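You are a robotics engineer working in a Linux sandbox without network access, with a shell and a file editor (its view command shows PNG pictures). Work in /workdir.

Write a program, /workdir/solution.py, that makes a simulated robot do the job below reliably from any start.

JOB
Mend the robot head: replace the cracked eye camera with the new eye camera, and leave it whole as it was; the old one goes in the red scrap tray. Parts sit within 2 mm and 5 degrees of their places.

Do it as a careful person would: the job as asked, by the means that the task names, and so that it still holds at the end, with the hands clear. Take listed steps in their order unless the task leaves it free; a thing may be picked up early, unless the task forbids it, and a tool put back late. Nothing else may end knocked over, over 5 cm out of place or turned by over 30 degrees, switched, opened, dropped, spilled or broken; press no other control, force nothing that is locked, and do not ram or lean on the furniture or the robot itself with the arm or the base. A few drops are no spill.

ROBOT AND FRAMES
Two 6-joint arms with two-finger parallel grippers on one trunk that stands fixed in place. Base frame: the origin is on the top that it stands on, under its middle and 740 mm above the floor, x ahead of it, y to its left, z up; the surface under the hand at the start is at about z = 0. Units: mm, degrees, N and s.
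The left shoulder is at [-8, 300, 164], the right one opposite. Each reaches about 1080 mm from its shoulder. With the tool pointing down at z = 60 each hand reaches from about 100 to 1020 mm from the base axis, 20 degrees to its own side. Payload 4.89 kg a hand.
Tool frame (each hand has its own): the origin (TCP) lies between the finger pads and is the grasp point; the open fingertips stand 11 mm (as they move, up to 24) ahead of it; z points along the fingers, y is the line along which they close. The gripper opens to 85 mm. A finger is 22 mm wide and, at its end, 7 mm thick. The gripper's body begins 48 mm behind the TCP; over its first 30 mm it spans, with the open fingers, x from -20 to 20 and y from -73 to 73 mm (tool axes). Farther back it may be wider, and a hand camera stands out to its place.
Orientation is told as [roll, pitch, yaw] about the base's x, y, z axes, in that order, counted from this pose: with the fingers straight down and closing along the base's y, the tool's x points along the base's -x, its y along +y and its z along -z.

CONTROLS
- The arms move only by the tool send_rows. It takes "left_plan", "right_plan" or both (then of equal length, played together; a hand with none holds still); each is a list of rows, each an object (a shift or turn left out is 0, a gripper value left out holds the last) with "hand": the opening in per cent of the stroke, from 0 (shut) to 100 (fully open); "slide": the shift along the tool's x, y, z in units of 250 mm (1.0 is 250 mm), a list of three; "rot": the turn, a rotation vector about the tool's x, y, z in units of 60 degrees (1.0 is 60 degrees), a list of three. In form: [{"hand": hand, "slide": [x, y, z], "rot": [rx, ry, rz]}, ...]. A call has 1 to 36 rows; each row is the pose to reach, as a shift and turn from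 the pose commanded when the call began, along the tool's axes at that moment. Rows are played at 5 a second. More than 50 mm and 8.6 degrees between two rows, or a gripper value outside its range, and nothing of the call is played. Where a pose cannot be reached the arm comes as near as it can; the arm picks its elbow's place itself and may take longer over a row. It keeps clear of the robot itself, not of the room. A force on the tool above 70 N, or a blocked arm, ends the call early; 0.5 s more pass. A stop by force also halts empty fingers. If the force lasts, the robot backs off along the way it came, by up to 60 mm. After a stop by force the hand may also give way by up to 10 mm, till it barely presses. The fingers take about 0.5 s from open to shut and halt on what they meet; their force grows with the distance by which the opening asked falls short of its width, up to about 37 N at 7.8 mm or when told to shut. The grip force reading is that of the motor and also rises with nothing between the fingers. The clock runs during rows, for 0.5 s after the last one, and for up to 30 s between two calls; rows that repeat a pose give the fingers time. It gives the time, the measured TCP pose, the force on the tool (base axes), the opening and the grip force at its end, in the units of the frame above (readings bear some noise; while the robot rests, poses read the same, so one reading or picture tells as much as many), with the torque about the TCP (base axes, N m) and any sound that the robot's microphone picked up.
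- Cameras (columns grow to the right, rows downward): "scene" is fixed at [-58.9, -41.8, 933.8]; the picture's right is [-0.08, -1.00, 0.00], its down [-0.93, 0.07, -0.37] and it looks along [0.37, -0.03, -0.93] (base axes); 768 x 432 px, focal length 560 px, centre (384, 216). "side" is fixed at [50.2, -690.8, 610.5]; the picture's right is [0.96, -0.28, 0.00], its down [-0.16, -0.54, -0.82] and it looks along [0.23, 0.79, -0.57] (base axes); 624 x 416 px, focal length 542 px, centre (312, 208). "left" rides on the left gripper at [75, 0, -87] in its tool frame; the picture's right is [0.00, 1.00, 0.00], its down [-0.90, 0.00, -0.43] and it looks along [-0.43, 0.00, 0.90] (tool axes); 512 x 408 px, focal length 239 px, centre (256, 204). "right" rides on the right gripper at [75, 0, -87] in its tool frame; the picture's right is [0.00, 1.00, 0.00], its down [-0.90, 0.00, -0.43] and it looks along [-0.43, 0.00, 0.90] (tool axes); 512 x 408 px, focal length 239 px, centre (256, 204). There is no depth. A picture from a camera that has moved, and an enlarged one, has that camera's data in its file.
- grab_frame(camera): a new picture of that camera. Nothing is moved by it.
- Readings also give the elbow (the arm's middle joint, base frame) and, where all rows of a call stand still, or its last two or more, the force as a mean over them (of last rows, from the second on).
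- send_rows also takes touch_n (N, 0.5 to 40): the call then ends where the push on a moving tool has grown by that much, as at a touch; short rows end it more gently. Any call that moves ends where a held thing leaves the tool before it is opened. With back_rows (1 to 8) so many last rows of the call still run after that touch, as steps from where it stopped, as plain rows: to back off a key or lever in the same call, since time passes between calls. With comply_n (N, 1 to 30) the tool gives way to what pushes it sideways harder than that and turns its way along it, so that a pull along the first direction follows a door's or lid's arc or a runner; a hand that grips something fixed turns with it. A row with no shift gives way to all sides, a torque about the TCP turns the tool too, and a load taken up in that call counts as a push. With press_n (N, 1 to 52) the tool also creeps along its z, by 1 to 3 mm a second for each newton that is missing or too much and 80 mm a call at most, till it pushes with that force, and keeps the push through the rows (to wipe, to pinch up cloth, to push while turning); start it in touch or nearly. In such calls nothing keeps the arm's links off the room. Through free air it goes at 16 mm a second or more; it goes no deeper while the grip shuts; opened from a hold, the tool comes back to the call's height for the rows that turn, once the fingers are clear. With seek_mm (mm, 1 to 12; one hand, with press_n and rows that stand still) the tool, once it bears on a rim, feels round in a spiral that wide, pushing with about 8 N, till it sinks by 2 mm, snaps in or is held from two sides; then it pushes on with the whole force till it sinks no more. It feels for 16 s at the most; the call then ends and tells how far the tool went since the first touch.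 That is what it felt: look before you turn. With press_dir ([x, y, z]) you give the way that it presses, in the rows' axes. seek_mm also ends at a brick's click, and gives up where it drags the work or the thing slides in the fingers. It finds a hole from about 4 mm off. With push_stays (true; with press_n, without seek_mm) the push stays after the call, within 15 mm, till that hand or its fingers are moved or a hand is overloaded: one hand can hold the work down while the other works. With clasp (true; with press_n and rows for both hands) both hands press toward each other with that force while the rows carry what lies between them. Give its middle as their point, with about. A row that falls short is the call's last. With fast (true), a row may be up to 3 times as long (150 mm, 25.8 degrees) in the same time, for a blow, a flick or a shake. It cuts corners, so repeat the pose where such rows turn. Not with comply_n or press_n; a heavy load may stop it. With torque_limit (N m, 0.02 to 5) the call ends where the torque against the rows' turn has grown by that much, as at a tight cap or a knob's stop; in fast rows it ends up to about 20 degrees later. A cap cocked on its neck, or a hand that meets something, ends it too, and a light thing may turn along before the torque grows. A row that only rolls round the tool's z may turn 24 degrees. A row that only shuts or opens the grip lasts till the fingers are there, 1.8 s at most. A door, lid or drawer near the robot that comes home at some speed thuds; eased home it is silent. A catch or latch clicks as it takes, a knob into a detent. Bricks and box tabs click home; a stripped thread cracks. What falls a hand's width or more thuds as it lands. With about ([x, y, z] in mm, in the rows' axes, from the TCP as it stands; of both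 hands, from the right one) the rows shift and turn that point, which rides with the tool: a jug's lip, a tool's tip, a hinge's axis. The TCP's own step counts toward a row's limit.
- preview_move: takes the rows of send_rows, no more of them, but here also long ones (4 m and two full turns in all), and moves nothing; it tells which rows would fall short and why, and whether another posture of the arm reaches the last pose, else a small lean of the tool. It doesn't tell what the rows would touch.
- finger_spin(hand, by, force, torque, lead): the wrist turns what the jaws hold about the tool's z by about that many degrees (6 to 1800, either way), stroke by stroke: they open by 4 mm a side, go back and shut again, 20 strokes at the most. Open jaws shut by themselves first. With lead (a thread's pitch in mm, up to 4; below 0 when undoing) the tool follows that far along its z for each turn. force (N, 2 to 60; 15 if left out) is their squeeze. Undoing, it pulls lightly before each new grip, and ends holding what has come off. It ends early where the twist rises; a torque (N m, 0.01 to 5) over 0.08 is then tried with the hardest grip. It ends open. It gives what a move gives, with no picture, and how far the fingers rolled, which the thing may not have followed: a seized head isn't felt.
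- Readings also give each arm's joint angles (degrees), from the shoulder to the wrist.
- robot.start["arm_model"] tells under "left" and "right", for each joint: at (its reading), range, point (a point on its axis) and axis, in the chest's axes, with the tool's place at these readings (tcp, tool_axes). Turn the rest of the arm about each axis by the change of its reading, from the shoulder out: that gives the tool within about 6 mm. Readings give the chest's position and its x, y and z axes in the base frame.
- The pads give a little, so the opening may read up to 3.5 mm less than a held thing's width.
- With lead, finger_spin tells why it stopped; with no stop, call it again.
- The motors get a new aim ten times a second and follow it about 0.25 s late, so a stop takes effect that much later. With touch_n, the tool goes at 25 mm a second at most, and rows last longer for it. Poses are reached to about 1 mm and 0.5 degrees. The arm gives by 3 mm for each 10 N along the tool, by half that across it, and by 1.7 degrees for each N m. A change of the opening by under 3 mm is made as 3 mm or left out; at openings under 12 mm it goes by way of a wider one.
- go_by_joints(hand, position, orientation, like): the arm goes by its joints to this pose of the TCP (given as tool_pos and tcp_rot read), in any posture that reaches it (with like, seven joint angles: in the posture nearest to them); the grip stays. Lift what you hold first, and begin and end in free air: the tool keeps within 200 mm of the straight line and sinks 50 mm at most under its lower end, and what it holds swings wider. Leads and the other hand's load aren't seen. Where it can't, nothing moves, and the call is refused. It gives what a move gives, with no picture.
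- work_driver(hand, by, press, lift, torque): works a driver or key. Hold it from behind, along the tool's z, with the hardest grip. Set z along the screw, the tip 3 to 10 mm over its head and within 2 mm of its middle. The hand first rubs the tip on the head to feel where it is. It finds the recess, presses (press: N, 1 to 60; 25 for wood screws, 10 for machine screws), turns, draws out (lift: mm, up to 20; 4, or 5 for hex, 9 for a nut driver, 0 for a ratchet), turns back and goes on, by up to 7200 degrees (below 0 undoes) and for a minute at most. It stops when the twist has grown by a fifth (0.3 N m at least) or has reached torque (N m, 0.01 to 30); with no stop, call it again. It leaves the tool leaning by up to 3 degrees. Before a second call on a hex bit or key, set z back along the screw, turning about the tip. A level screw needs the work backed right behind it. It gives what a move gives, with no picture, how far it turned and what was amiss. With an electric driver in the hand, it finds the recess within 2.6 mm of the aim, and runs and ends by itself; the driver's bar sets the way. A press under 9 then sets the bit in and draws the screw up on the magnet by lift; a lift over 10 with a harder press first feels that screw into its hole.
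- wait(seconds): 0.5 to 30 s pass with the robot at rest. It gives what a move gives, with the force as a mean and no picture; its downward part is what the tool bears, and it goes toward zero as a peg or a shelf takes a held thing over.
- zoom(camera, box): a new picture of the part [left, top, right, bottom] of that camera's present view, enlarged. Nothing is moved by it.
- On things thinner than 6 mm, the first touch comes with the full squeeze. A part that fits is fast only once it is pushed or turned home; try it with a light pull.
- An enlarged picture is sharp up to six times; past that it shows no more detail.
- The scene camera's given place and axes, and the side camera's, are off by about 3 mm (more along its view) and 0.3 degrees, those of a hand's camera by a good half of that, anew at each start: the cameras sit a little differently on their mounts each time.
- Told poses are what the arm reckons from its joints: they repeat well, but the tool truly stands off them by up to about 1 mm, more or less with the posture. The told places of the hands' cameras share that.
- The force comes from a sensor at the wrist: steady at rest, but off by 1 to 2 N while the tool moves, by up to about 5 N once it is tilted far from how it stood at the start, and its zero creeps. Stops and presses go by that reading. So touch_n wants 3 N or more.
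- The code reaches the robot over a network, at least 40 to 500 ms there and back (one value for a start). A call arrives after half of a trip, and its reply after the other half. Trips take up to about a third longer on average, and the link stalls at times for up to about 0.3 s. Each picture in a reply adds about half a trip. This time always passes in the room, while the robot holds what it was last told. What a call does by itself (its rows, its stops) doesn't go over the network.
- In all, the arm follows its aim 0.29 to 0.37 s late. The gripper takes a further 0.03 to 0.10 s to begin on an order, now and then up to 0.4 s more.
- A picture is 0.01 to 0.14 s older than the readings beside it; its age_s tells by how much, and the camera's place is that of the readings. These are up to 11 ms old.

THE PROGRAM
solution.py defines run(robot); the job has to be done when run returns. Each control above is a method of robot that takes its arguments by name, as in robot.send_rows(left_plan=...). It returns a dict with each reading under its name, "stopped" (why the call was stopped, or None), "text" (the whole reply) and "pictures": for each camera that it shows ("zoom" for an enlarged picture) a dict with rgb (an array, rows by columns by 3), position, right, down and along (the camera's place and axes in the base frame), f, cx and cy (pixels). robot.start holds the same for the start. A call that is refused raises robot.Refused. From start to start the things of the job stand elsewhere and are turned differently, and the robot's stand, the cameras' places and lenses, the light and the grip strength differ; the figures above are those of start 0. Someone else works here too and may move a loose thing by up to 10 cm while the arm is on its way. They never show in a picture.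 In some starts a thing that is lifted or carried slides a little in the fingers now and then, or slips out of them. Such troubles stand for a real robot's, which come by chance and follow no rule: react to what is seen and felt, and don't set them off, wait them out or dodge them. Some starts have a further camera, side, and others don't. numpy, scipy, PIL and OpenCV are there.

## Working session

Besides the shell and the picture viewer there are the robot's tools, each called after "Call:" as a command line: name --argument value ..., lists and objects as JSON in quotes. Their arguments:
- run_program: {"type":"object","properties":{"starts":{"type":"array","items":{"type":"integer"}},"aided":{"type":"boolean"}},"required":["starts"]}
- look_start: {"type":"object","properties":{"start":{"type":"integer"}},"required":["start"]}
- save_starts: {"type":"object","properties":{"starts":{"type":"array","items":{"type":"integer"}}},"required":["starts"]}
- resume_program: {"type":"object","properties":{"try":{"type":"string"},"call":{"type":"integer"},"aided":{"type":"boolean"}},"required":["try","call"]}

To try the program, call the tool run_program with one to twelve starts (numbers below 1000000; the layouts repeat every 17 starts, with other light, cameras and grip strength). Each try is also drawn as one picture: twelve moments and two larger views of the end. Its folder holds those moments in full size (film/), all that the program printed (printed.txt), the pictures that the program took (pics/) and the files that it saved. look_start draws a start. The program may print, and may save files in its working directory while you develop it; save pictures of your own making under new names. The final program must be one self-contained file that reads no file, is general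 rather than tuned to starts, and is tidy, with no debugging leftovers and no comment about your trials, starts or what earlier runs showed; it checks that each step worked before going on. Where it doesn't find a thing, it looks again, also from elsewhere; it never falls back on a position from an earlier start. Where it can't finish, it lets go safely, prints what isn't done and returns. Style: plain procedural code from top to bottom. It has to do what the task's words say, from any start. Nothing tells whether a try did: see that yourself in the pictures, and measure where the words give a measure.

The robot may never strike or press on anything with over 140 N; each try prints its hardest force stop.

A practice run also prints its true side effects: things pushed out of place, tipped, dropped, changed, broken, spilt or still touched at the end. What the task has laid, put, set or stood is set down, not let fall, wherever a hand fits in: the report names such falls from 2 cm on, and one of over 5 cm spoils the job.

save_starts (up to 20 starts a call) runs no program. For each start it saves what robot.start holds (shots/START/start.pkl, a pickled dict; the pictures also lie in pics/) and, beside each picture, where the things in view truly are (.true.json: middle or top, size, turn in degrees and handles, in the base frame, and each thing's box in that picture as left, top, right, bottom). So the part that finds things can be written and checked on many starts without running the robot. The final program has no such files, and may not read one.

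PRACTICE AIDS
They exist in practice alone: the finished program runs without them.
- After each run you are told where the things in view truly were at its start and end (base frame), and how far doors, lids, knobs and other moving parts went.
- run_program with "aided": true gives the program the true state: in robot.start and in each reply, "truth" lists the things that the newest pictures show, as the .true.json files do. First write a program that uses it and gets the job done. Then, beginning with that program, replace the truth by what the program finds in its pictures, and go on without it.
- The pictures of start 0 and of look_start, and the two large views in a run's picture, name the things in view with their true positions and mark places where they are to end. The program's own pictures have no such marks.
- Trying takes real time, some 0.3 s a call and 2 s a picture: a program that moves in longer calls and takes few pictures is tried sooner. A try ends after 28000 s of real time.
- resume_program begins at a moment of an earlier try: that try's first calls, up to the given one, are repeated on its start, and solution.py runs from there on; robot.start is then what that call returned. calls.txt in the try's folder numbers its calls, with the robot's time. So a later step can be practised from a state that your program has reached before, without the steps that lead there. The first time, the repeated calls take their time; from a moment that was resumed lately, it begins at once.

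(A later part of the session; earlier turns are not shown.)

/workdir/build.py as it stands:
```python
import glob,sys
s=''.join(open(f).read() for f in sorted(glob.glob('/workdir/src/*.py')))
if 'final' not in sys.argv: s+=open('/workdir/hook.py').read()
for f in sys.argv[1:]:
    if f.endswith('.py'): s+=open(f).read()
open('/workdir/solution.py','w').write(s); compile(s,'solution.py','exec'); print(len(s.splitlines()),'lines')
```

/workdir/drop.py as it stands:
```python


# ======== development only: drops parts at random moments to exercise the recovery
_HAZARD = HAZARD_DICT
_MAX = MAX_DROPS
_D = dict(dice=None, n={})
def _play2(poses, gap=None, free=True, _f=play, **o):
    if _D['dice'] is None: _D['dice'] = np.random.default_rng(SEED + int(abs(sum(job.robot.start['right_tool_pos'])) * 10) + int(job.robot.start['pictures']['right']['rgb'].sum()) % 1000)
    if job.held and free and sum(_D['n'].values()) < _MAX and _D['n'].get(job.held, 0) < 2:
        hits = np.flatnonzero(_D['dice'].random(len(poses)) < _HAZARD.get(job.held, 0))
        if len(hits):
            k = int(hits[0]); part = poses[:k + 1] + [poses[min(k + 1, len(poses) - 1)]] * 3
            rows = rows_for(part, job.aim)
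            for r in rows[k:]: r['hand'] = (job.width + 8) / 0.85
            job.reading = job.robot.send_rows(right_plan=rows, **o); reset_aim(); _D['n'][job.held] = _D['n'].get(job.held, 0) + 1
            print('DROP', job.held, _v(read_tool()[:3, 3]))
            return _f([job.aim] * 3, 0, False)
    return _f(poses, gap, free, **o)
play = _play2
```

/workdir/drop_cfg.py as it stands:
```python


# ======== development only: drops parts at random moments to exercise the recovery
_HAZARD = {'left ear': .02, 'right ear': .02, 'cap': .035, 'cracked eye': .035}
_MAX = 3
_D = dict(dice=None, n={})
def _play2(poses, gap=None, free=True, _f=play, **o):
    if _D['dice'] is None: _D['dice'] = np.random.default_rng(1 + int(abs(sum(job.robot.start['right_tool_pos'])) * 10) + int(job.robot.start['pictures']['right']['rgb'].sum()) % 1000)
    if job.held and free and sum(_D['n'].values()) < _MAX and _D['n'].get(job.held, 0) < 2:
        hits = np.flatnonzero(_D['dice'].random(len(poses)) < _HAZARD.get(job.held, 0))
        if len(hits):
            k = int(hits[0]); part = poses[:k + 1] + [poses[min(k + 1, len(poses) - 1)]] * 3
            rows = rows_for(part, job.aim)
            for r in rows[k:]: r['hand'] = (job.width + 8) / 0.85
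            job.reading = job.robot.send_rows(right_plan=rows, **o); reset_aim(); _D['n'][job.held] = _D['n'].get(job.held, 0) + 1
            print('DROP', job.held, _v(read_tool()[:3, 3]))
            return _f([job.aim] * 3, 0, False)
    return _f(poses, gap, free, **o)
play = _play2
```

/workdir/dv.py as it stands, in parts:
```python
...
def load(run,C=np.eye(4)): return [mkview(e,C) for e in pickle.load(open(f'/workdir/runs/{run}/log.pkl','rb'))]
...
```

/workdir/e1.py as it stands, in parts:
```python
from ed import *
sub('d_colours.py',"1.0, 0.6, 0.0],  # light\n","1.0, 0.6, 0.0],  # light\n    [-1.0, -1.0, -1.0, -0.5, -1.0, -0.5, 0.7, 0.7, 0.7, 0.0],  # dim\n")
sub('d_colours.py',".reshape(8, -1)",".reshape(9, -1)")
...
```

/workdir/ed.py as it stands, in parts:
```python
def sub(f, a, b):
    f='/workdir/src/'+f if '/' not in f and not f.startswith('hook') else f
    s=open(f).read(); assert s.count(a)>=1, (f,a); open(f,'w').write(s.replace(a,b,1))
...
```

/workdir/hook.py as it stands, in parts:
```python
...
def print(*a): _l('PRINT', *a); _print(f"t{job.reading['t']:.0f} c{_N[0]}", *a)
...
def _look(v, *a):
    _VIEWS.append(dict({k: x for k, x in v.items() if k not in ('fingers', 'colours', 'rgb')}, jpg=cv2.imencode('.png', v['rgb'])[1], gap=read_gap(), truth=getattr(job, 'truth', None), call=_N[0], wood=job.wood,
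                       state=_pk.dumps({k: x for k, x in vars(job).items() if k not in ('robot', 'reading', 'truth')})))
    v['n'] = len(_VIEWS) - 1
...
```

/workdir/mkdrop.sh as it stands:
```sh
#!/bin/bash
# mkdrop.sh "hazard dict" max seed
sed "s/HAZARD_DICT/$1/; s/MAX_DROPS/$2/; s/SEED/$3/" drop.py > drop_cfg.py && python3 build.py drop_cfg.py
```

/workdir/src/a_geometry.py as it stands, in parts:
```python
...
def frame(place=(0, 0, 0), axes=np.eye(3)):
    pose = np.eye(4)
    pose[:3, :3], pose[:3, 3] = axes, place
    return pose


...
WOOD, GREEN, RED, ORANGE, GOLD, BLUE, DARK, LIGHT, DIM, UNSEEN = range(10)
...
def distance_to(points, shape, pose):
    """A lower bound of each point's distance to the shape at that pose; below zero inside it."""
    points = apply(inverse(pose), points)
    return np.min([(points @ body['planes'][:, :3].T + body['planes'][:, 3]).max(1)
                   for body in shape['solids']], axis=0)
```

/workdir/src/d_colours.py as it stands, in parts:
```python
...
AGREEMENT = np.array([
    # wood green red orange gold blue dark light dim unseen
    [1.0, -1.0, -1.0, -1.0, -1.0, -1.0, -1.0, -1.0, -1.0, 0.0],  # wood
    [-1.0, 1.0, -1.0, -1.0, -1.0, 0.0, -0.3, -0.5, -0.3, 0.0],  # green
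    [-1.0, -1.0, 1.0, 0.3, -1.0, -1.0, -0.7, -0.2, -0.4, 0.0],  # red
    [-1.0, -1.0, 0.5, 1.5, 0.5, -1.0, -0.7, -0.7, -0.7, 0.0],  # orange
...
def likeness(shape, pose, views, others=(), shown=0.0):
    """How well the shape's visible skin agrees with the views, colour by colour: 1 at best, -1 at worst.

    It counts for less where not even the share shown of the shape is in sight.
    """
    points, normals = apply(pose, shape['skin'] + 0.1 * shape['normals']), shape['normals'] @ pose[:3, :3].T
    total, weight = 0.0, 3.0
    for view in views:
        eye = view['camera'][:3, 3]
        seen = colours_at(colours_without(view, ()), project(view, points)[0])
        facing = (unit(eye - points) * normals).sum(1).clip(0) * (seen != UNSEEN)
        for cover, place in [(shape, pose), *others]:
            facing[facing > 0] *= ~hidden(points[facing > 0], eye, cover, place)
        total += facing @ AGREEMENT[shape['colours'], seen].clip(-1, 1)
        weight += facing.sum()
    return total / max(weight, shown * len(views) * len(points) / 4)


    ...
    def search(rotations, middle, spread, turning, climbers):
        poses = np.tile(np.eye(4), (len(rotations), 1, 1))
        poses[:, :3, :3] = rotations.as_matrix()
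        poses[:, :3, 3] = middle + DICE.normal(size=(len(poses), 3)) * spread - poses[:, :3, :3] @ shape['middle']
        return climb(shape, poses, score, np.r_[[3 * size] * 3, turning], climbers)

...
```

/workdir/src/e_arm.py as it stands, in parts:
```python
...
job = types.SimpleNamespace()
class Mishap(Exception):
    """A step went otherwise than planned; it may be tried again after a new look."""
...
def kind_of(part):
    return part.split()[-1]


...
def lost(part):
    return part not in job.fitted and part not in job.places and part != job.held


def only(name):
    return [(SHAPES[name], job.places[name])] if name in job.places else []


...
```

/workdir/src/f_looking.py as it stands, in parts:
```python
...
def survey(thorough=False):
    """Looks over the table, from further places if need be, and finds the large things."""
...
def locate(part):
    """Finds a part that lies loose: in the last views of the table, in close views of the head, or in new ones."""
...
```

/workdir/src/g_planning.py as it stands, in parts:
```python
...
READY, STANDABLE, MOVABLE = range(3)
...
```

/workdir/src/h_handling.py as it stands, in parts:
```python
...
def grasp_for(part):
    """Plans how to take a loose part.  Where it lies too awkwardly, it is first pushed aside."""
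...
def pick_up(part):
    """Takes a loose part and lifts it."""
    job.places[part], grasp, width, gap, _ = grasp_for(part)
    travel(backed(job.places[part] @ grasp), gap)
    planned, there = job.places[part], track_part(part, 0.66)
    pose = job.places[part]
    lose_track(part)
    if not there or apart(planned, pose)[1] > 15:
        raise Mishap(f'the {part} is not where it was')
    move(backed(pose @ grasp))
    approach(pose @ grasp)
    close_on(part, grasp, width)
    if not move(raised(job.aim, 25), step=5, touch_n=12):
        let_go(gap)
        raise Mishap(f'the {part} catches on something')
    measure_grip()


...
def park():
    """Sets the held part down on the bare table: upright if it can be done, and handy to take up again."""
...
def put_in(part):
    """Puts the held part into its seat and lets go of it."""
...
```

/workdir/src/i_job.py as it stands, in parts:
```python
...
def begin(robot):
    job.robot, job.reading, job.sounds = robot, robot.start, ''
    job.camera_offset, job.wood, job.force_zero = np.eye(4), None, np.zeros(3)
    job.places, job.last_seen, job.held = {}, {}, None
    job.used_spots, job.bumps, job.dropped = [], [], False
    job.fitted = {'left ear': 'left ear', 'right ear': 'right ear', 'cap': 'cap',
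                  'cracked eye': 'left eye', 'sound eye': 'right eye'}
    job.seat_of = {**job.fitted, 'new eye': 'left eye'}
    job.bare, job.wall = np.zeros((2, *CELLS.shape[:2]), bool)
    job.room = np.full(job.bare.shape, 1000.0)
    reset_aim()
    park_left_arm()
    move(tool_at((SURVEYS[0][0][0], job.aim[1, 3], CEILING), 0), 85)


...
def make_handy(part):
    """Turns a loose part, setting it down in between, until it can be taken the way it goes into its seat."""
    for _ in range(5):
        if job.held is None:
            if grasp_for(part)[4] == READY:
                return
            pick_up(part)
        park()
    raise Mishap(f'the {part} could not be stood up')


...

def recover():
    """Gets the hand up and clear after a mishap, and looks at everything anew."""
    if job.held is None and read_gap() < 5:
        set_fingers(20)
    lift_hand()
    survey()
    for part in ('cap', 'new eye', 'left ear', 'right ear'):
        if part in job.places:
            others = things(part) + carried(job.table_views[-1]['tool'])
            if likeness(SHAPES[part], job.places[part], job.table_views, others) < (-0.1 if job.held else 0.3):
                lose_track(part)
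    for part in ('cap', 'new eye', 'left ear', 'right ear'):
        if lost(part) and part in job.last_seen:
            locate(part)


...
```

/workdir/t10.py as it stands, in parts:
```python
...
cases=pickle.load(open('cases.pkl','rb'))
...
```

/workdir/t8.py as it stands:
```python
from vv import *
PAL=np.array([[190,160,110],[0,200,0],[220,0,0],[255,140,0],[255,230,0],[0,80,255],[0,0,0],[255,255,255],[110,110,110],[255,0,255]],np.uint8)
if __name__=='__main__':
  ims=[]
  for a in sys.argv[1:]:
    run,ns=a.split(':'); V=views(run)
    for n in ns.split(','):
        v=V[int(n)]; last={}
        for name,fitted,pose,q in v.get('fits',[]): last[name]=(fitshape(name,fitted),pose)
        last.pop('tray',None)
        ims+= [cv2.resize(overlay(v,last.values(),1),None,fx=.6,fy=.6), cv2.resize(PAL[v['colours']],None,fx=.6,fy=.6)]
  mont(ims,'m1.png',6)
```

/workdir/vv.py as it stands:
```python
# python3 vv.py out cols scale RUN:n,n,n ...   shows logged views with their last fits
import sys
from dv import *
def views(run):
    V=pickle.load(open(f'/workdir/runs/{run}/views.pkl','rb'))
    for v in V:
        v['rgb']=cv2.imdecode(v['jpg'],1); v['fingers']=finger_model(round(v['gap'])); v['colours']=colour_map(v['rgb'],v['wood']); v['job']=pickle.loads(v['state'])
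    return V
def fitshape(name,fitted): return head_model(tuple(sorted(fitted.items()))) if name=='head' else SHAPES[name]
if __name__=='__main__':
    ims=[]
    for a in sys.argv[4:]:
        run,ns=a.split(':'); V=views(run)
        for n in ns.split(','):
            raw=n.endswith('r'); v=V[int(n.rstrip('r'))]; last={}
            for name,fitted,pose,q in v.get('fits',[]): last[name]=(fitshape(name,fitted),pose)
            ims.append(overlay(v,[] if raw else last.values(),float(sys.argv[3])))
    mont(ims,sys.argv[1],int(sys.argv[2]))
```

```bash
cd /workdir && python3 - <<'E'
from ed import *
sub('d_colours.py','''        total += facing @ AGREEMENT[shape['colours'], seen].clip(-1, 1)
''','''        shaded = (shape['colours'] == LIGHT) & (normals[:, 2] < 0.5) & (seen == DARK)
        total += facing @ np.where(shaded, 0.3, AGREEMENT[shape['colours'], seen].clip(-1, 1))
''')
sub('h_handling.py','''    job.places[part], grasp, width, gap, _ = grasp_for(part)
''','''    job.places[part], grasp, width, gap, job.use = grasp_for(part)
''')
sub('i_job.py','''    if job.held is None:
        make_handy(part)
        pick_up(part)
    put_in(part)
''','''    for _ in range(3):
        if job.held and job.use == READY:
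            return put_in(part)
        make_handy(part)
        pick_up(part)
    raise Mishap(f'the {part} cannot be taken the way it goes in')
''')
sub('i_job.py','''def recover():''','''def uncover(part):
    """Sets the cap down elsewhere if it has come to lie where the part was last seen."""
    place = job.last_seen[part]
    if job.held is None and any(distance_to([place], *cap)[0] < 20 for cap in only('cap')):
        pick_up('cap')
        job.places[part] = frame(place)
        park()
        del job.places[part]
        survey()


def recover():''')
sub('i_job.py','''        if lost(part) and part in job.last_seen:
            locate(part)''','''        if lost(part) and part in job.last_seen:
            uncover(part)
            locate(part)''')
sub('i_job.py',"job.places, job.last_seen, job.held = {}, {}, None","job.places, job.last_seen, job.held, job.use = {}, {}, None, MOVABLE")
E
cat t11.py | head -40; ls -la cases.pkl
```

```text
from t10 import *
import multiprocessing as mp, os
cv2.setNumThreads(1)
def one(k):
    c=cases[k]; W,point,t=prep(c); sh=SHAPES[c['part']]; t0=time.time()
    job.places.pop(c['part'],None)
    P,q=(search(c['part'],W,point) if 'search' in globals() else find_loose(sh,W,point,things(),free_seats(c['part'],point))); m=apply(P,sh['middle'])
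    there=t is not None and norm(t-point)<1.8*sh['radius']; ok=q>(0.76 if c['part']=='new eye' else 0.68); right=there and norm(m-t)<4
    kind='hit' if ok and right else 'FALSE' if ok else 'MISS' if there else 'none'
    return k,kind,q,P,t,m,time.time()-t0
if __name__=='__main__':
    ks=range(int(sys.argv[1][4:] or 0),len(cases)) if sys.argv[1][:4] in('all','from') else [int(x) for x in sys.argv[1].split(',')]
    with mp.Pool(2) as p: R=p.map(one,ks,1)
    ims=[]
    for k,kind,q,P,t,m,dt in R:
        c=cases[k]
        if kind in('FALSE','MISS') or len(R)<30: print(k,c['run'],c['part'],kind,round(q,2),t,m.round(),'tilt',round(tilt(P)),'t',round(float(dt),3))
        if (kind in('FALSE','MISS') or len(R)<=4) and len(ims)<24:
            W,_,_=prep(c)
            for v in W: ims+=[cv2.resize(overlay(v,[(SHAPES[c['part']],P)],1),None,fx=.5,fy=.5),cv2.resize(PAL[v['colours']],None,fx=.5,fy=.5)]
    import collections; print(collections.Counter(r[1] for r in R), 'mean time',np.mean([r[-1] for r in R]))
    print(np.round(sorted(r[2] for r in R if r[1]=='hit')[:12],2), np.round(sorted(r[2] for r in R if r[1]=='none')[-12:],2))
    if ims: mont(ims,'m1.png',6)
-rw-r--r-- 1 agent agent 3038567249 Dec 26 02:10 cases.pkl
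```

```bash
cd /workdir && free -g | head -2; cat t10.py | head -30; cat t9.py | head -30
```

```text
               total        used        free      shared  buff/cache   available
Mem:               3           0           2           0           0           3
# regression of find_loose on collected cases
from t6 import *
NAMES={'new eye':'eye camera','cracked eye':'cracked eye camera','left ear':'pointed ear','right ear':'pointed ear','cap':'skull cap'}
def prep(c):
    W=[]
    for v in c['views']:
        v=dict(v); v['rgb']=cv2.imdecode(v['jpg'],1); v['fingers']=finger_model(round(v['gap'])); v['colours']=colour_map(v['rgb'],v['wood']); W.append(v)
    vars(job).clear(); vars(job).update(pickle.loads(W[-1]['state']))
    A=np.zeros((3,3)); b=np.zeros(3)
    for v in W:
        d=v['camera'][:3,:3]@unit(np.r_[(np.array(v['rgb'].shape[1::-1])/2-v['centre'])/v['f'],1]); P=np.eye(3)-np.outer(d,d); A+=P; b+=P@v['camera'][:3,3]
    point=np.linalg.solve(A,b)
    T=[np.array(t['centre']) for ts in c['truth'] for t in ts if t['name']==NAMES[c['part']]]
    T=[t for t in T if all(norm(t-apply(job.places['head']@SEATS[s],SHAPES[p]['middle']))>8 for p,s in job.fitted.items()) and all(norm(t-apply(P,SHAPES[p]['middle']))>8 for p,P in job.places.items() if p in NAMES)]
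    t=min(T,key=lambda t:norm(t-point)) if T else None
    return W,point,t
cases=pickle.load(open('cases.pkl','rb'))
if __name__=='__main__':
  odd={}
  for k,c in enumerate(cases):
    for ts in c['truth']:
        for t in ts:
            if t['name'] in('black thumb nut','fuse and relay board','head scrap','leg controller chassis','motor card board','orange clamp bar','purple motor card'): odd[t['name']]=(c['run'],t.get('centre',t.get('top')))
    W,point,t=prep(c); P=shift(*c['pose'][:3])@turn('xyz',c['pose'][3:]); m=apply(P,SHAPES[c['part']]['middle'])
    there=t is not None and norm(t-point)<1.8*SHAPES[c['part']]['radius']; ok=c['q']>(0.76 if c['part']=='new eye' else 0.68); right=there and norm(m-t)<4
    c['kind']='hit' if ok and right else 'FALSE' if ok else 'MISS' if there else 'none'
    if c['kind'] in('FALSE','MISS'): print(k,c['run'],c['part'],c['ns'],c['kind'],c['q'],point.round(),t,m.round())
  import collections; print(collections.Counter(c['kind'] for c in cases)); print(odd)
  print(sorted(c['q'] for c in cases if c['kind']=='hit')[:12], sorted(c['q'] for c in cases if c['kind']=='none')[-25:])
# collects the examine cases of logged runs
from t6 import *
import re
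cases=pickle.load(open('cases.pkl','rb')); have={c['run'] for c in cases}; n0=len(cases)
for d in sorted(glob.glob('/workdir/runs/019_start*')+glob.glob('/workdir/runs/0[2-9]?_start*')):
    run=d.split('/')[-1]
    if run in have: continue
    try: L=open(d+'/log.txt').read().splitlines(); open(d+'/views.pkl')
    except: continue
    V=None; part=None; k=0
    for i,l in enumerate(L):
        m=re.search(r'> examine (.*)',l)
        if m: part=m.group(1).strip(); continue
        m=re.search(r'fit (.*) views \[(.*)\] q ([-\d.]+) -> (.*) moved',l)
        if m and part and kind_of(m.group(1))==kind_of(part) and k<9:
            if V is None: V=pickle.load(open(d+'/views.pkl','rb'))
            ns=[int(x) for x in m.group(2).split(',')]; k+=1
            cases.append(dict(run=run,part=part,ns=ns,views=[V[k] for k in ns],truth=[V[k]['truth'] for k in ns])); part=None
pickle.dump(cases,open('cases.pkl','wb')); print(n0,len(cases))
```

```bash
cd /workdir && rm cases.pkl && df -h . | tail -1 && du -sh runs && ls -laS runs/*/views.pkl | head -3 && mkdir -p cases && cat > t9.py <<'E'
# collects the examine cases of logged runs, one file per run
from t6 import *
import re,os
for d in sorted(glob.glob('/workdir/runs/01[5-9]_start*')+glob.glob('/workdir/runs/0[2-9]?_start*')):
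    run=d.split('/')[-1]; cases=[]
    if os.path.exists(f'cases/{run}.pkl'): continue
    try: L=open(d+'/log.txt').read().splitlines(); assert os.path.getsize(d+'/views.pkl')<1.3e9
    except: continue
    V=None; part=None; k=0
    for i,l in enumerate(L):
        m=re.search(r'> examine (.*)',l)
        if m: part=m.group(1).strip(); continue
        m=re.search(r'fit (.*) views \[(.*)\] q ([-\d.]+) -> (.*) moved',l)
        if m and part and kind_of(m.group(1))==kind_of(part) and k<9:
            if V is None: V=pickle.load(open(d+'/views.pkl','rb'))
            ns=[int(x) for x in m.group(2).split(',')]; k+=1; W=[dict(V[n]) for n in ns]
            for v in W:
                s=pickle.loads(v['state']); s.pop('table_views',None); v['state']=pickle.dumps(s)
            cases.append(dict(run=run,part=part,ns=ns,views=W,truth=[V[n]['truth'] for n in ns])); part=None
    pickle.dump(cases,open(f'cases/{run}.pkl','wb'))
E
python3 t9.py; du -sh cases; sed -i "s#^cases=pickle.load(open('cases.pkl','rb'))#cases=[c for f in sorted(glob.glob('/workdir/cases/*.pkl')) for c in pickle.load(open(f,'rb'))]#" t10.py
sed -i "s#k not in ('robot', 'reading', 'truth')#k not in ('robot', 'reading', 'truth', 'table_views')#" hook.py; grep -n "table_views" vv.py t6.py t8.py t1[0-3].py | head
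python3 - <<'E'
from t10 import *
print(len(cases), ','.join(str(k) for k,c in enumerate(cases) if c['part']=='cap'))
E
```

```text
/dev/vda        252G   19G   63G  24% /
18G	runs
-rw-r--r-- 1 agent agent 825504574 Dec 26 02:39 runs/020_start21/views.pkl
-rw-r--r-- 1 agent agent 788678454 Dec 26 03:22 runs/022_start22/views.pkl
-rw-r--r-- 1 agent agent 788402515 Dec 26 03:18 runs/022_start29/views.pkl
220M	cases
221 120,125,127,128,132,135,143,149,150,155,157,158,161,163,164,165,166,167,170,174,180,182,189,198,204,206,208,209,210,211,213
```

```bash
cd /workdir && timeout 560 python3 t11.py 120,125,127,128,132,135,143,149,150,155,157,158,161,163,164,165,166,167,170,174,180,182,189,198,204,206,208,209,210 2>&1 | cut -c1-130
```

```text
120 019_start20 cap hit 0.87 [ 321. -201.   42.] [ 320. -203.   43.] tilt 15 t 6.88
125 019_start27 cap hit 0.9 [ 437. -482.   29.] [ 437. -481.   30.] tilt 0 t 6.936
127 019_start28 cap hit 0.93 [336. -87. 101.] [336. -86. 102.] tilt 0 t 8.338
128 019_start28 cap hit 0.91 [336. -87. 101.] [336. -86. 102.] tilt 0 t 9.075
132 019_start29 cap hit 0.77 [ 300. -140.   29.] [ 300. -141.   29.] tilt 180 t 6.293
135 019_start29 cap hit 0.76 [ 300. -140.   29.] [ 300. -141.   29.] tilt 180 t 7.117
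143 019_start32 cap hit 0.95 [ 405. -440.   29.] [ 404. -441.   29.] tilt 0 t 6.274
149 020_start18 cap hit 0.95 [197.  -9. 101.] [196.  -8. 101.] tilt 0 t 6.949
150 020_start18 cap hit 0.95 [ 379. -268.   29.] [ 379. -266.   30.] tilt 0 t 6.57
155 020_start19 cap hit 0.91 [286. -55. 101.] [286. -55. 102.] tilt 0 t 6.884
157 020_start20 cap hit 0.9 [ 246. -269.   39.] [ 245. -270.   39.] tilt 13 t 6.221
158 020_start20 cap hit 0.94 [ 289. -446.   29.] [ 287. -447.   30.] tilt 0 t 6.651
161 020_start21 cap hit 0.91 [234. -42. 101.] [233. -43. 102.] tilt 0 t 5.858
163 020_start21 cap hit 0.78 [ 287. -201.   30.] [ 285. -202.   29.] tilt 158 t 5.23
164 020_start21 cap hit 0.77 [ 287. -201.   30.] [ 285. -202.   29.] tilt 158 t 5.963
165 020_start21 cap hit 0.77 [ 287. -201.   30.] [ 285. -202.   30.] tilt 158 t 6.523
166 020_start21 cap none 0.36 [ 287. -201.   30.] [  60. -408.   41.] tilt 94 t 6.323
167 020_start21 cap hit 0.78 [ 287. -201.   30.] [ 285. -202.   30.] tilt 158 t 7.093
170 020_start29 cap hit 0.76 [ 281. -109.   29.] [ 282. -109.   29.] tilt 155 t 6.786
174 020_start29 cap hit 0.77 [ 323. -183.   29.] [ 324. -184.   29.] tilt 154 t 6.785
180 022_start21 cap hit 0.92 [234. -42. 101.] [232. -42. 101.] tilt 0 t 6.896
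182 022_start21 cap hit 0.92 [233. -42. 101.] [232. -43. 101.] tilt 0 t 6.986
189 022_start22 cap hit 0.94 [ 349. -286.   29.] [ 348. -286.   30.] tilt 0 t 7.287
198 022_start24 cap hit 0.96 [262.  -4. 101.] [262.  -5. 102.] tilt 0 t 7.434
204 022_start25 cap hit 0.78 [ 318. -160.   29.] [ 319. -161.   29.] tilt 180 t 6.959
206 022_start25 cap hit 0.79 [ 335. -465.   46.] [ 335. -466.   45.] tilt 90 t 7.477
208 022_start25 cap hit 0.73 [ 335. -465.   46.] [ 335. -466.   45.] tilt 90 t 7.86
209 022_start25 cap hit 0.74 [ 335. -465.   46.] [ 335. -466.   45.] tilt 90 t 7.508
210 022_start25 cap hit 0.73 [ 335. -465.   46.] [ 335. -466.   45.] tilt 90 t 6.865
Counter({'hit': 28, 'none': 1}) mean time 6.89731503355092
[0.73 0.73 0.74 0.76 0.76 0.77 0.77 0.77 0.77 0.78 0.78 0.78] [0.36]
```

```bash
cd /workdir && rm -f runs/020_start*/views.pkl runs/019_start*/views.pkl; ./mkdrop.sh "{'left ear': .02, 'right ear': .02, 'cap': .035, 'cracked eye': .035}" 3 1 && python3 -c "import solution" && echo ok
```

```text
1875 lines
ok
```

Call:
run_program --starts '[29,22,25,26,30]' --aided true

```text
start 29: the program ran to its end; ended at 599 s after 532 calls; force stops 0; side effects: none; picture: runs/023_start29/film.png
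truly, at the start (base frame, mm): robot head middle [216.0, 10.0, 56.0], turned -159.0 degrees; skull cap middle [225.0, -11.0, 101.0], turned -159.0 degrees; eye camera middle [232.0, 28.0, 89.0], turned -159.0 degrees; eye camera middle [142.0, -232.0, 23.0], turned 170.0 degrees; pointed ear middle [264.0, -20.0, 127.0], turned -159.0 degrees; pointed ear middle [202.0, -44.0, 127.0], turned -159.0 degrees; cracked eye camera middle [193.0, 13.0, 89.0], turned -159.0 degrees; head scrap top [176.0, 208.0, 4.0], turned -70.0 degrees; head leaflet middle [481.0, 108.0, 133.0], turned -86.0 degrees; spare eye board middle [184.0, -213.0, 14.0], turned -82.0 degrees; motor card board middle [490.0, 240.0, 614.0], turned -90.0 degrees; red scrap tray middle [176.0, 208.0, 14.0], turned -70.0 degrees; fuse and relay board middle [490.0, -240.0, 614.0], turned -90.0 degrees; leg controller chassis middle [490.0, 0.0, 645.0], turned 0.0 degrees
truly, at the end (base frame, mm): robot head middle [216.0, 10.0, 56.0], turned -159.0 degrees; skull cap middle [225.0, -12.0, 101.0], turned -160.0 degrees; eye camera middle [232.0, 28.0, 89.0], turned -159.0 degrees; eye camera middle [193.0, 12.0, 89.0], turned -159.0 degrees; pointed ear middle [263.0, -20.0, 127.0], turned -160.0 degrees; pointed ear middle [202.0, -44.0, 127.0], turned -160.0 degrees; cracked eye camera middle [166.0, 210.0, 16.0], turned -100.0 degrees; head scrap top [176.0, 208.0, 4.0], turned -70.0 degrees; head leaflet middle [481.0, 108.0, 133.0], turned -86.0 degrees; spare eye board middle [184.0, -213.0, 14.0], turned -82.0 degrees; motor card board middle [490.0, 240.0, 614.0], turned -90.0 degrees; red scrap tray middle [176.0, 208.0, 14.0], turned -70.0 degrees; fuse and relay board middle [490.0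, -240.0, 614.0], turned -90.0 degrees
t140 c125 DROP left ear 202.2 -44.8 173.0
t143 c127 Trouble: the left ear slipped out of the fingers.
t268 c229 DROP cap 391.0 -334.2 98.4
t271 c231 Trouble: the cap slipped out of the fingers.
t332 c286 DROP cracked eye 204.4 192.9 101.4
t335 c288 Trouble: the cracked eye slipped out of the fingers.
t593 c527 The head is mended and the cracked eye is in the tray.
calls 532 views 106 real 811s

start 22: the program ran to its end; ended at 872 s after 659 calls; force stops 0; side effects: none; picture: runs/023_start22/film.png
truly, at the start (base frame, mm): robot head middle [255.0, -108.0, 56.0], turned -159.0 degrees; skull cap middle [264.0, -129.0, 101.0], turned -159.0 degrees; eye camera middle [271.0, -90.0, 89.0], turned -159.0 degrees; eye camera middle [182.0, -321.0, 23.0], turned -155.0 degrees; pointed ear middle [303.0, -138.0, 127.0], turned -159.0 degrees; pointed ear middle [241.0, -162.0, 127.0], turned -159.0 degrees; cracked eye camera middle [232.0, -105.0, 89.0], turned -159.0 degrees; head scrap top [205.0, 129.0, 4.0], turned -100.0 degrees; head leaflet middle [524.0, -111.0, 133.0], turned -83.0 degrees; spare eye board middle [230.0, -311.0, 14.0], turned -79.0 degrees; red scrap tray middle [205.0, 129.0, 14.0], turned -100.0 degrees
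truly, at the end (base frame, mm): robot head middle [255.0, -108.0, 56.0], turned -159.0 degrees; skull cap middle [264.0, -130.0, 101.0], turned -159.0 degrees; eye camera middle [271.0, -90.0, 89.0], turned -159.0 degrees; eye camera middle [232.0, -106.0, 90.0], turned -159.0 degrees; pointed ear middle [303.0, -138.0, 127.0], turned -159.0 degrees; pointed ear middle [241.0, -162.0, 127.0], turned 21.0 degrees; cracked eye camera middle [202.0, 138.0, 16.0], turned -160.0 degrees; head scrap top [205.0, 129.0, 4.0], turned -100.0 degrees; spare eye board middle [230.0, -311.0, 14.0], turned -79.0 degrees; head leaflet middle [524.0, -111.0, 133.0], turned -83.0 degrees; red scrap tray middle [205.0, 129.0, 14.0], turned -100.0 degrees
t209 c170 DROP left ear 305.8 -213.7 172.2
t212 c172 Trouble: the left ear slipped out of the fingers.
t278 c233 DROP right ear 302.3 -137.6 158.2
t281 c235 Trouble: the right ear slipped out of the fingers.
t371 c304 DROP cap 365.2 -325.6 190.2
t375 c306 Trouble: the cap slipped out of the fingers.
t504 c399 Trouble: the new eye is not where it was.
t865 c654 The head is mended and the cracked eye is in the tray.
calls 659 views 129 real 1112s

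start 25: the program ran to its end; ended at 834 s after 908 calls; force stops 0; side effects: head eye cracked was dropped, not set down; picture: runs/023_start25/film.png
truly, at the start (base frame, mm): robot head middle [235.0, -32.0, 56.0], turned -82.0 degrees; skull cap middle [258.0, -29.0, 101.0], turned -82.0 degrees; eye camera middle [221.0, -12.0, 89.0], turned -82.0 degrees; eye camera middle [313.0, -244.0, 23.0], turned -96.0 degrees; pointed ear middle [275.0, 7.0, 127.0], turned -82.0 degrees; pointed ear middle [284.0, -58.0, 127.0], turned -82.0 degrees; cracked eye camera middle [227.0, -54.0, 89.0], turned -82.0 degrees; head scrap top [295.0, 139.0, 4.0], turned -101.0 degrees; spare eye board middle [295.0, -276.0, 14.0], turned -90.0 degrees; head leaflet middle [582.0, -29.0, 133.0], turned -93.0 degrees; red scrap tray middle [295.0, 139.0, 14.0], turned -101.0 degrees; purple motor card middle [532.0, 215.0, 635.0], turned -90.0 degrees; motor card board middle [590.0, 190.0, 614.0], turned -90.0 degrees; purple motor card middle [532.0, 271.0, 635.0], turned -90.0 degrees
truly, at the end (base frame, mm): robot head middle [235.0, -32.0, 56.0], turned -82.0 degrees; skull cap middle [335.0, -455.0, 29.0], turned -80.0 degrees; eye camera middle [221.0, -12.0, 89.0], turned -82.0 degrees; eye camera middle [385.0, -134.0, 16.0], turned 60.0 degrees; pointed ear middle [415.0, 55.0, 27.0], turned -81.0 degrees; pointed ear middle [405.0, -25.0, 27.0], turned -20.0 degrees; cracked eye camera middle [68.0, -19.0, 12.0], turned -26.0 degrees; head scrap top [295.0, 139.0, 4.0], turned -101.0 degrees; spare eye board middle [295.0, -276.0, 14.0], turned -90.0 degrees; red scrap tray middle [295.0, 139.0, 14.0], turned -101.0 degrees; purple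 motor card middle [532.0, 271.0, 635.0], turned -90.0 degrees; motor card board middle [590.0, 190.0, 614.0], turned -90.0 degrees; purple motor card middle [532.0, 215.0, 635.0], turned -90.0 degrees; head leaflet middle [582.0, -29.0, 133.0], turned -93.0 degrees
t220 c169 DROP cap 246.5 -30.5 167.1
t223 c171 Trouble: the cap slipped out of the fingers.
t263 c207 DROP cap 246.0 -30.5 147.8
t310 c245 DROP cracked eye 233.1 -53.3 134.3
t314 c247 Trouble: the cracked eye slipped out of the fingers.
t367 c307 Trouble: the cracked eye is not to be seen.
t440 c384 Trouble: the cracked eye is not to be seen.
t521 c490 Trouble: the cracked eye is not to be seen.
t600 c596 Trouble: the cracked eye is not to be seen.
t680 c702 Trouble: the cracked eye is not to be seen.
t758 c808 Trouble: the cracked eye is not to be seen.
t825 c902 Trouble: the cracked eye is not to be seen.
t825 c902 Not done: put the cracked eye in the tray; plug the new eye in; put the cap on; put the right ear on; put the left ear on.
calls 908 views 164 real 1135s

start 26: the program ran to its end; ended at 877 s after 831 calls; force stops 0; side effects: head eye cracked was dropped, not set down; picture: runs/023_start26/film.png
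truly, at the start (base frame, mm): robot head middle [233.0, -57.0, 56.0], turned -72.0 degrees; skull cap middle [255.0, -50.0, 101.0], turned -72.0 degrees; eye camera middle [216.0, -40.0, 89.0], turned -72.0 degrees; eye camera middle [210.0, -201.0, 23.0], turned -137.0 degrees; pointed ear middle [265.0, -12.0, 127.0], turned -72.0 degrees; pointed ear middle [286.0, -75.0, 127.0], turned -72.0 degrees; cracked eye camera middle [229.0, -80.0, 89.0], turned -72.0 degrees; head scrap top [160.0, 203.0, 4.0], turned -76.0 degrees; head leaflet middle [500.0, -131.0, 133.0], turned -95.0 degrees; spare eye board middle [199.0, -227.0, 14.0], turned -83.0 degrees; motor card board middle [490.0, 190.0, 614.0], turned -90.0 degrees; fuse and relay board middle [490.0, -290.0, 614.0], turned -90.0 degrees; red scrap tray middle [160.0, 203.0, 14.0], turned -76.0 degrees; leg controller chassis middle [490.0, -50.0, 645.0], turned 0.0 degrees
truly, at the end (base frame, mm): robot head middle [233.0, -57.0, 56.0], turned -72.0 degrees; skull cap middle [340.0, -452.0, 29.0], turned -80.0 degrees; eye camera middle [216.0, -40.0, 89.0], turned -72.0 degrees; eye camera middle [315.0, -175.0, 16.0], turned -80.0 degrees; pointed ear middle [216.0, 75.0, 27.0], turned -80.0 degrees; pointed ear middle [335.0, 85.0, 27.0], turned -101.0 degrees; cracked eye camera middle [-22.0, -58.0, 15.0], turned -121.0 degrees; head scrap top [160.0, 203.0, 4.0], turned -76.0 degrees; spare eye board middle [199.0, -227.0, 14.0], turned -83.0 degrees; head leaflet middle [500.0, -131.0, 133.0], turned -95.0 degrees; motor card board middle [490.0, 190.0, 614.0], turned -90.0 degrees; red scrap tray middle [160.0, 203.0, 14.0], turned -76.0 degrees; fuse and relay board middle [490.0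, -290.0, 614.0], turned -90.0 degrees
t187 c152 Trouble: the right ear slipped out of the fingers.
t238 c197 Trouble: the cap slipped out of the fingers.
t291 c250 DROP cracked eye 234.8 -78.6 160.0
t294 c252 Trouble: the cracked eye slipped out of the fingers.
t342 c293 DROP cracked eye 133.6 -137.1 123.2
t345 c295 Trouble: the cracked eye slipped out of the fingers.
t426 c380 Trouble: the cracked eye is not to be seen.
t515 c469 Trouble: the cracked eye is not to be seen.
t604 c558 Trouble: the cracked eye is not to be seen.
t693 c647 Trouble: the cracked eye is not to be seen.
t777 c735 Trouble: the cracked eye is not to be seen.
t865 c824 Trouble: the cracked eye is not to be seen.
t865 c824 Not done: put the cracked eye in the tray; plug the new eye in; put the cap on; put the right ear on; put the left ear on.
calls 831 views 177 real 1123s

start 30: the program ran to its end; ended at 568 s after 465 calls; force stops 0; side effects: none; picture: runs/023_start30/film.png
truly, at the start (base frame, mm): robot head middle [208.0, -101.0, 56.0], turned -56.0 degrees; skull cap middle [228.0, -88.0, 101.0], turned -56.0 degrees; eye camera middle [188.0, -89.0, 89.0], turned -56.0 degrees; eye camera middle [224.0, -411.0, 12.0], turned -38.0 degrees; pointed ear middle [228.0, -48.0, 127.0], turned -56.0 degrees; pointed ear middle [264.0, -103.0, 127.0], turned -56.0 degrees; cracked eye camera middle [211.0, -124.0, 89.0], turned -56.0 degrees; head scrap top [251.0, 186.0, 4.0], turned -123.0 degrees; head leaflet middle [538.0, -12.0, 133.0], turned -82.0 degrees; green blade fuse middle [478.0, -256.0, 628.0], turned -90.0 degrees; red scrap tray middle [251.0, 186.0, 14.0], turned -123.0 degrees; fuse and relay board middle [540.0, -340.0, 614.0],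 turned -90.0 degrees; leg controller chassis middle [540.0, -100.0, 645.0], turned 0.0 degrees; spare eye board middle [207.0, -308.0, 14.0], turned -73.0 degrees
truly, at the end (base frame, mm): robot head middle [208.0, -101.0, 56.0], turned -56.0 degrees; skull cap middle [228.0, -88.0, 101.0], turned -57.0 degrees; eye camera middle [188.0, -89.0, 89.0], turned -56.0 degrees; eye camera middle [211.0, -124.0, 89.0], turned -56.0 degrees; pointed ear middle [228.0, -48.0, 127.0], turned -56.0 degrees; pointed ear middle [264.0, -103.0, 127.0], turned -56.0 degrees; cracked eye camera middle [251.0, 187.0, 16.0], turned 8.0 degrees; head scrap top [251.0, 186.0, 4.0], turned -123.0 degrees; spare eye board middle [207.0, -308.0, 14.0], turned -73.0 degrees; red scrap tray middle [251.0, 186.0, 14.0], turned -123.0 degrees; head leaflet middle [538.0, -12.0, 133.0], turned -82.0 degrees; green blade fuse middle [478.0, -256.0, 628.0], turned -90.0 degrees; fuse and relay board middle [540.0, -340.0, 614.0], turned -90.0 degrees
t225 c176 DROP cap 218.4 -94.3 189.5
t229 c178 Trouble: the cap slipped out of the fingers.
t276 c220 DROP cap 334.9 -460.2 99.4
t279 c222 Trouble: the cap slipped out of the fingers.
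t330 c272 DROP cracked eye 216.7 -120.5 131.0
t333 c274 Trouble: the cracked eye slipped out of the fingers.
t562 c460 The head is mended and the cracked eye is in the tray.
calls 465 views 95 real 767s
```

```bash
cd /workdir && sed -n 40,175p src/a_geometry.py; cat src/c_edges.py; awk 'length>120{print FILENAME": "FNR": "length}' src/*.py; cat build.py
```

```text
def untwist(pose):
    return np.r_[pose[:3, 3], Rotation.from_matrix(pose[:3, :3]).as_rotvec()]


def inverse(pose):
    return frame(-pose[:3, :3].T @ pose[:3, 3], pose[:3, :3].T)


def apply(pose, points):
    return np.asarray(points, float) @ pose[:3, :3].T + pose[:3, 3]


def norm(vectors):
    return np.linalg.norm(vectors, axis=-1)


def unit(vectors):
    return vectors / np.maximum(norm(vectors), 1e-9)[..., None]


def apart(a, b):
    """Distance and angle (degrees) between two poses."""
    step = untwist(inverse(a) @ b)
    return norm(step[:3]), np.degrees(norm(step[3:]))


def tilt(pose):
    return np.degrees(np.arccos(np.clip(pose[2, 2], -1, 1)))


def heading(pose):
    return np.degrees(np.arctan2(pose[1, 0] - pose[0, 1], pose[0, 0] + pose[1, 1]))


# ---------------------------------------------------------------- shapes

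WOOD, GREEN, RED, ORANGE, GOLD, BLUE, DARK, LIGHT, DIM, UNSEEN = range(10)


def rectangle(width, depth, front=0.0, back=0.0):
    """Outline of a rectangle whose front (-y) and back corners are rounded."""
    points = []
    for quarter, radius in enumerate((back, back, front, front)):
        middle = (np.array([width, depth]) / 2 - radius) * [(1, 1), (-1, 1), (-1, -1), (1, -1)][quarter]
        angles = np.radians(90 * quarter + np.linspace(0, 90, 7 if radius else 1))
        points += list(middle + radius * np.c_[np.cos(angles), np.sin(angles)])
    return np.array(points)


def circle(diameter):
    angles = np.radians(np.arange(0, 360, 15))
    return diameter / 2 * np.c_[np.cos(angles), np.sin(angles)]


def solid(points, colour, trust=1.0):
    """A convex solid.  Its edges count in a fit with the weight trust."""
    hull = ConvexHull(points)
    edges = [(*sorted(set(hull.simplices[i]) & set(hull.simplices[j])), i, j)
             for i, others in enumerate(hull.neighbors) for j in others
             if i < j and hull.equations[i, :3] @ hull.equations[j, :3] < 0.9999]
    return dict(corners=np.array(points, float), colour=colour, trust=trust,
                faces=hull.simplices, normals=hull.equations[:, :3],
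                planes=np.unique(hull.equations.round(5), axis=0),
                edges=[(a, b, hull.equations[i, :3], hull.equations[j, :3]) for a, b, i, j in edges])


def prism(outline, low, high, colour, at=np.eye(4), trust=1.0):
    points = [(x, y, z) for z in (low, high) for x, y in outline]
    return solid(apply(at, points), colour, trust)


def edge_points(solids, spacing):
    """Points along the solids' edges, each with its direction, its two faces' normals and a weight."""
    rows = []
    for body in solids:
        for a, b, first, second in body['edges']:
            start, along = body['corners'][a], body['corners'][b] - body['corners'][a]
            count = int(np.ceil(norm(along) / spacing)) if norm(along) > 0.6 and body['trust'] else 0
            rows += [(*(start + along * (k + 0.5) / count), *unit(along), *first, *second,
                      body['trust'] * norm(along) / spacing / count) for k in range(count)]
    rows = np.array(rows).reshape(-1, 13)
    return dict(points=rows[:, :3], along=rows[:, 3:6], first=rows[:, 6:9], second=rows[:, 9:12],
                weight=rows[:, 12])


def skin_points(shape, count):
    """Points spread over the outer faces, each with its normal and colour; rare colours get more of them."""
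    dice, rows = np.random.default_rng(0), []
    for body in shape['solids']:
        corners = body['corners'][body['faces']]
        area = norm(np.cross(corners[:, 1] - corners[:, 0], corners[:, 2] - corners[:, 0])) / 2
        faces = dice.choice(len(area), int(area.sum() / shape['radius'] ** 2 * 3 * count) + 1, p=area / area.sum())
        points = np.einsum('nk,nkj->nj', dice.dirichlet(np.ones(3), len(faces)), corners[faces])
        rows.append(np.c_[points, body['normals'][faces], np.full(len(faces), body['colour'])])
    rows = dice.permutation(np.vstack(rows))
    rows = rows[distance_to(rows[:, :3] + 0.05 * rows[:, 3:6], shape, np.eye(4)) > 0.02]
    groups = [rows[rows[:, 6] == colour] for colour in np.unique(rows[:, 6])]
    shares = np.array([len(group) for group in groups]) ** 0.6
    rows = np.vstack([group[:int(count * share / shares.sum())] for group, share in zip(groups, shares)])
    rows = dice.permutation(rows)
    return dict(skin=rows[:, :3], normals=rows[:, 3:6], colours=rows[:, 6].astype(int))


def model(solids, spacing=None):
    """A shape made of solids; with a spacing also the points by which it is found and measured."""
    corners = np.vstack([body['corners'] for body in solids])
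    middle = (corners.min(0) + corners.max(0)) / 2
    shape = dict(solids=solids, corners=corners, middle=middle, radius=norm(corners - middle).max())
    if spacing:
        shape.update(edge_points(solids, spacing), **skin_points(shape, 300 * spacing))
    return shape


def hidden(points, eye, shape, pose):
    """Which points the shape at that pose hides from the eye."""
    points, eye = apply(inverse(pose), points), apply(inverse(pose), eye)
    rays, length = unit(eye - points), norm(eye - points)
    covered = np.zeros(len(points), bool)
    for body in shape['solids']:
        normals, offsets = body['planes'][:, :3], body['planes'][:, 3]
        height, slope = points @ normals.T + offsets + 0.04, rays @ normals.T
        reach = -height / np.where(np.abs(slope) < 1e-9, 1e-9, slope)
        enter = np.where(slope <= -1e-9, reach, 0).max(1).clip(0)
        covered |= np.where(slope > -1e-9, reach, np.inf).min(1).clip(None, length) > enter
    return covered


def distance_to(points, shape, pose):
    """A lower bound of each point's distance to the shape at that pose; below zero inside it."""
    points = apply(inverse(pose), points)
    return np.min([(points @ body['planes'][:, :3].T + body['planes'][:, 3]).max(1)
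                   for body in shape['solids']], axis=0)


# ---------------------------------------------------------------- measuring by edges

MOUNT = frame((75.1, 0, -87.5), Rotation.from_euler('xz', [-25.5, 90], degrees=True).as_matrix())
RESTING = np.r_[15, 15, 0.7, np.radians([0.2, 0.2, 15])]
LOOSE = np.r_[8, 8, 4, np.radians([8, 8, 15])]
SEATED = np.r_[0.5, 0.5, 2, np.radians([1, 1, 1])]
IN_HAND = np.r_[4, 0.6, 4, np.radians([0.7, 6, 0.7])]
MOUNT_SPREAD = np.r_[1.5, 1.5, 2, np.radians([0.2, 0.2, 0.2])]


def project(view, points):
    """Pixels and depths of points of the base frame."""
    local = apply(inverse(view['camera']), points)
    depth = np.maximum(local[..., 2], 1.0)
    return view['centre'] + view['f'] * local[..., :2] / depth[..., None], depth


def in_picture(view, pixels, margin=0):
    size = np.array(view['rgb'].shape[1::-1])
    return np.all((pixels >= margin) & (pixels < size - 1 - margin), axis=-1)


def visible_edges(shape, pose, view, others):
    """Numbers of the edge points that show in the view as an outline or as a sharp crease."""
    eye, points = view['camera'][:3, 3], apply(pose, shape['points'])
    rays = unit(apply(inverse(pose), eye) - shape['points'])
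    first, second = (rays * shape['first']).sum(1), (rays * shape['second']).sum(1)
    sharp = (shape['first'] * shape['second']).sum(1) < 0.8
    shown = ((first > 0) != (second > 0)) | (sharp & (first > 0))
    shown &= (np.abs((rays * shape['along']).sum(1)) < 0.95) & in_picture(view, project(view, points)[0], 3)
    numbers = np.flatnonzero(shown)
    for cover, place in [(shape, pose), (view['fingers'], view['tool']), *others]:
        numbers = numbers[~hidden(points[numbers], eye, cover, place)]
    return numbers


def edge_matches(shape, pose, view, others, reach):
    """For each visible edge point: the picture's edges within reach across it, and how a move shifts it."""
    numbers = visible_edges(shape, pose, view, others)
    if not len(numbers):
        return None
    points = apply(pose, shape['points'][numbers])
    pixels, depth = project(view, points)
    along = unit(project(view, points + 0.1 * shape['along'][numbers] @ pose[:3, :3].T)[0] - pixels)
    across = along[:, ::-1] * [1, -1]
    scale = view['f'] / depth
    step = max(reach * np.median(scale) / 12, 0.5)
    image = cv2.GaussianBlur(view['rgb'].astype(np.float32), (0, 0), max(0.8 * step, 0.9))
    offsets = np.arange(-14, 15) * step
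    profile = 0
    for side in (-2, 0, 2):
        grid = (pixels + side * step * along - 0.5)[:, None] + offsets[:, None] * across[:, None]
        profile += cv2.remap(image, grid.astype(np.float32), None, cv2.INTER_LINEAR,
                             borderMode=cv2.BORDER_REPLICATE) / 3
    slope = norm(profile[:, 2:] - profile[:, :-2]) * max(1 / step, 1)
    before, middle, after = slope[:, :-2], slope[:, 1:-1], slope[:, 2:]
    contrast = middle / (profile[:, 2:-2].mean(2) + 25)
    strength = ((middle > before) & (middle >= after)) * np.clip((contrast - 0.03) / 0.12, 0, 1)
    vertex = np.clip((after - before) / (2 * np.maximum(2 * middle - before - after, 1e-6)), -0.5, 0.5)
    local = apply(inverse(view['camera']), points)
    push = np.c_[across, -(across * local[:, :2]).sum(1) / depth]
    in_base = push @ view['camera'][:3, :3].T
    return dict(numbers=numbers, found=(offsets[2:-2] + vertex * step) / scale[:, None], strength=strength,
                weight=shape['weight'][numbers], blur=0.6 / scale,
                by_pose=np.c_[in_base, np.cross(points - pose[:3, 3], in_base)],
                by_camera=-np.c_[push, np.cross(local, push)])


def settle(matches, moves, known, reach):
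    """The step, in units of the prior's spread, that brings the edge points onto the picture's edges."""
    found, strength, weight, blur = (np.concatenate([m[key] for m in matches])
                                     for key in ('found', 'strength', 'weight', 'blur'))
    step = np.zeros(len(known))
    for width in reach * np.geomspace(0.5, 0.17, 10):
        miss = found - (moves @ step)[:, None]
        belief = strength * np.exp(-0.5 * (miss / np.hypot(width, blur)[:, None]) ** 2)
        trust = weight * belief.sum(1) / (belief.sum(1) + 0.15) / (0.3 + width ** 2)
        aim = (belief * found).sum(1) / (belief.sum(1) + 1e-9)
        step = np.linalg.solve(moves.T * trust @ moves + np.eye(len(known)), moves.T @ (trust * aim) - known)
    near = np.abs(found - (moves @ step)[:, None]) < 0.45 + blur[:, None]
    return step, weight @ np.minimum(2 * (strength * near).max(1), 1) / (weight.sum() + 3)


def fit(shape, pose, views, spread, reaches, others=(), axes=np.eye(3)):
    """The pose near the given one that matches the views best, and the share of edges that it explains.

    spread tells how far it may shift along and turn about the given axes.
    """
    basis, moved, support = np.kron(np.eye(2), axes) * spread, np.zeros(6), 0.0
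    for reach in reaches:
        matches = [m for m in (edge_matches(shape, pose, view, others, reach) for view in views) if m]
        if not matches:
            return pose, 0.0
        step, support = settle(matches, np.vstack([m['by_pose'] for m in matches]) @ basis, moved, reach)
        moved += step
        pose = displaced(pose, basis @ step)
    return pose, support


def displaced(pose, step):
    """The pose shifted along the base's axes and turned about its own origin."""
    return frame(pose[:3, 3] + step[:3], twist(step)[:3, :3] @ pose[:3, :3])


def fit_with_mount(shape, pose, views):
    """The pose of a resting thing together with the camera's offset from its told place."""
    offset, moved = np.eye(4), np.zeros(12)
    spread = np.r_[RESTING * [1, 1, 0.4, 1, 1, 1], MOUNT_SPREAD]
    for reach in (5, 3, 2, 1.3, 1, 1):
        matches = [m for m in (edge_matches(shape, pose, dict(view, camera=view['camera'] @ offset), (), reach)
                               for view in views) if m]
        moves = np.vstack([np.c_[m['by_pose'], m['by_camera']] for m in matches]) * spread
        step, support = settle(matches, moves, moved, reach)
        moved += step
        pose, offset = displaced(pose, (step * spread)[:6]), offset @ twist((step * spread)[6:])
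    return pose, offset, support


src/b_things.py: 69: 121
src/f_looking.py: 4: 125
import glob,sys
s=''.join(open(f).read() for f in sorted(glob.glob('/workdir/src/*.py')))
if 'final' not in sys.argv: s+=open('/workdir/hook.py').read()
for f in sys.argv[1:]:
    if f.endswith('.py'): s+=open(f).read()
open('/workdir/solution.py','w').write(s); compile(s,'solution.py','exec'); print(len(s.splitlines()),'lines')
```

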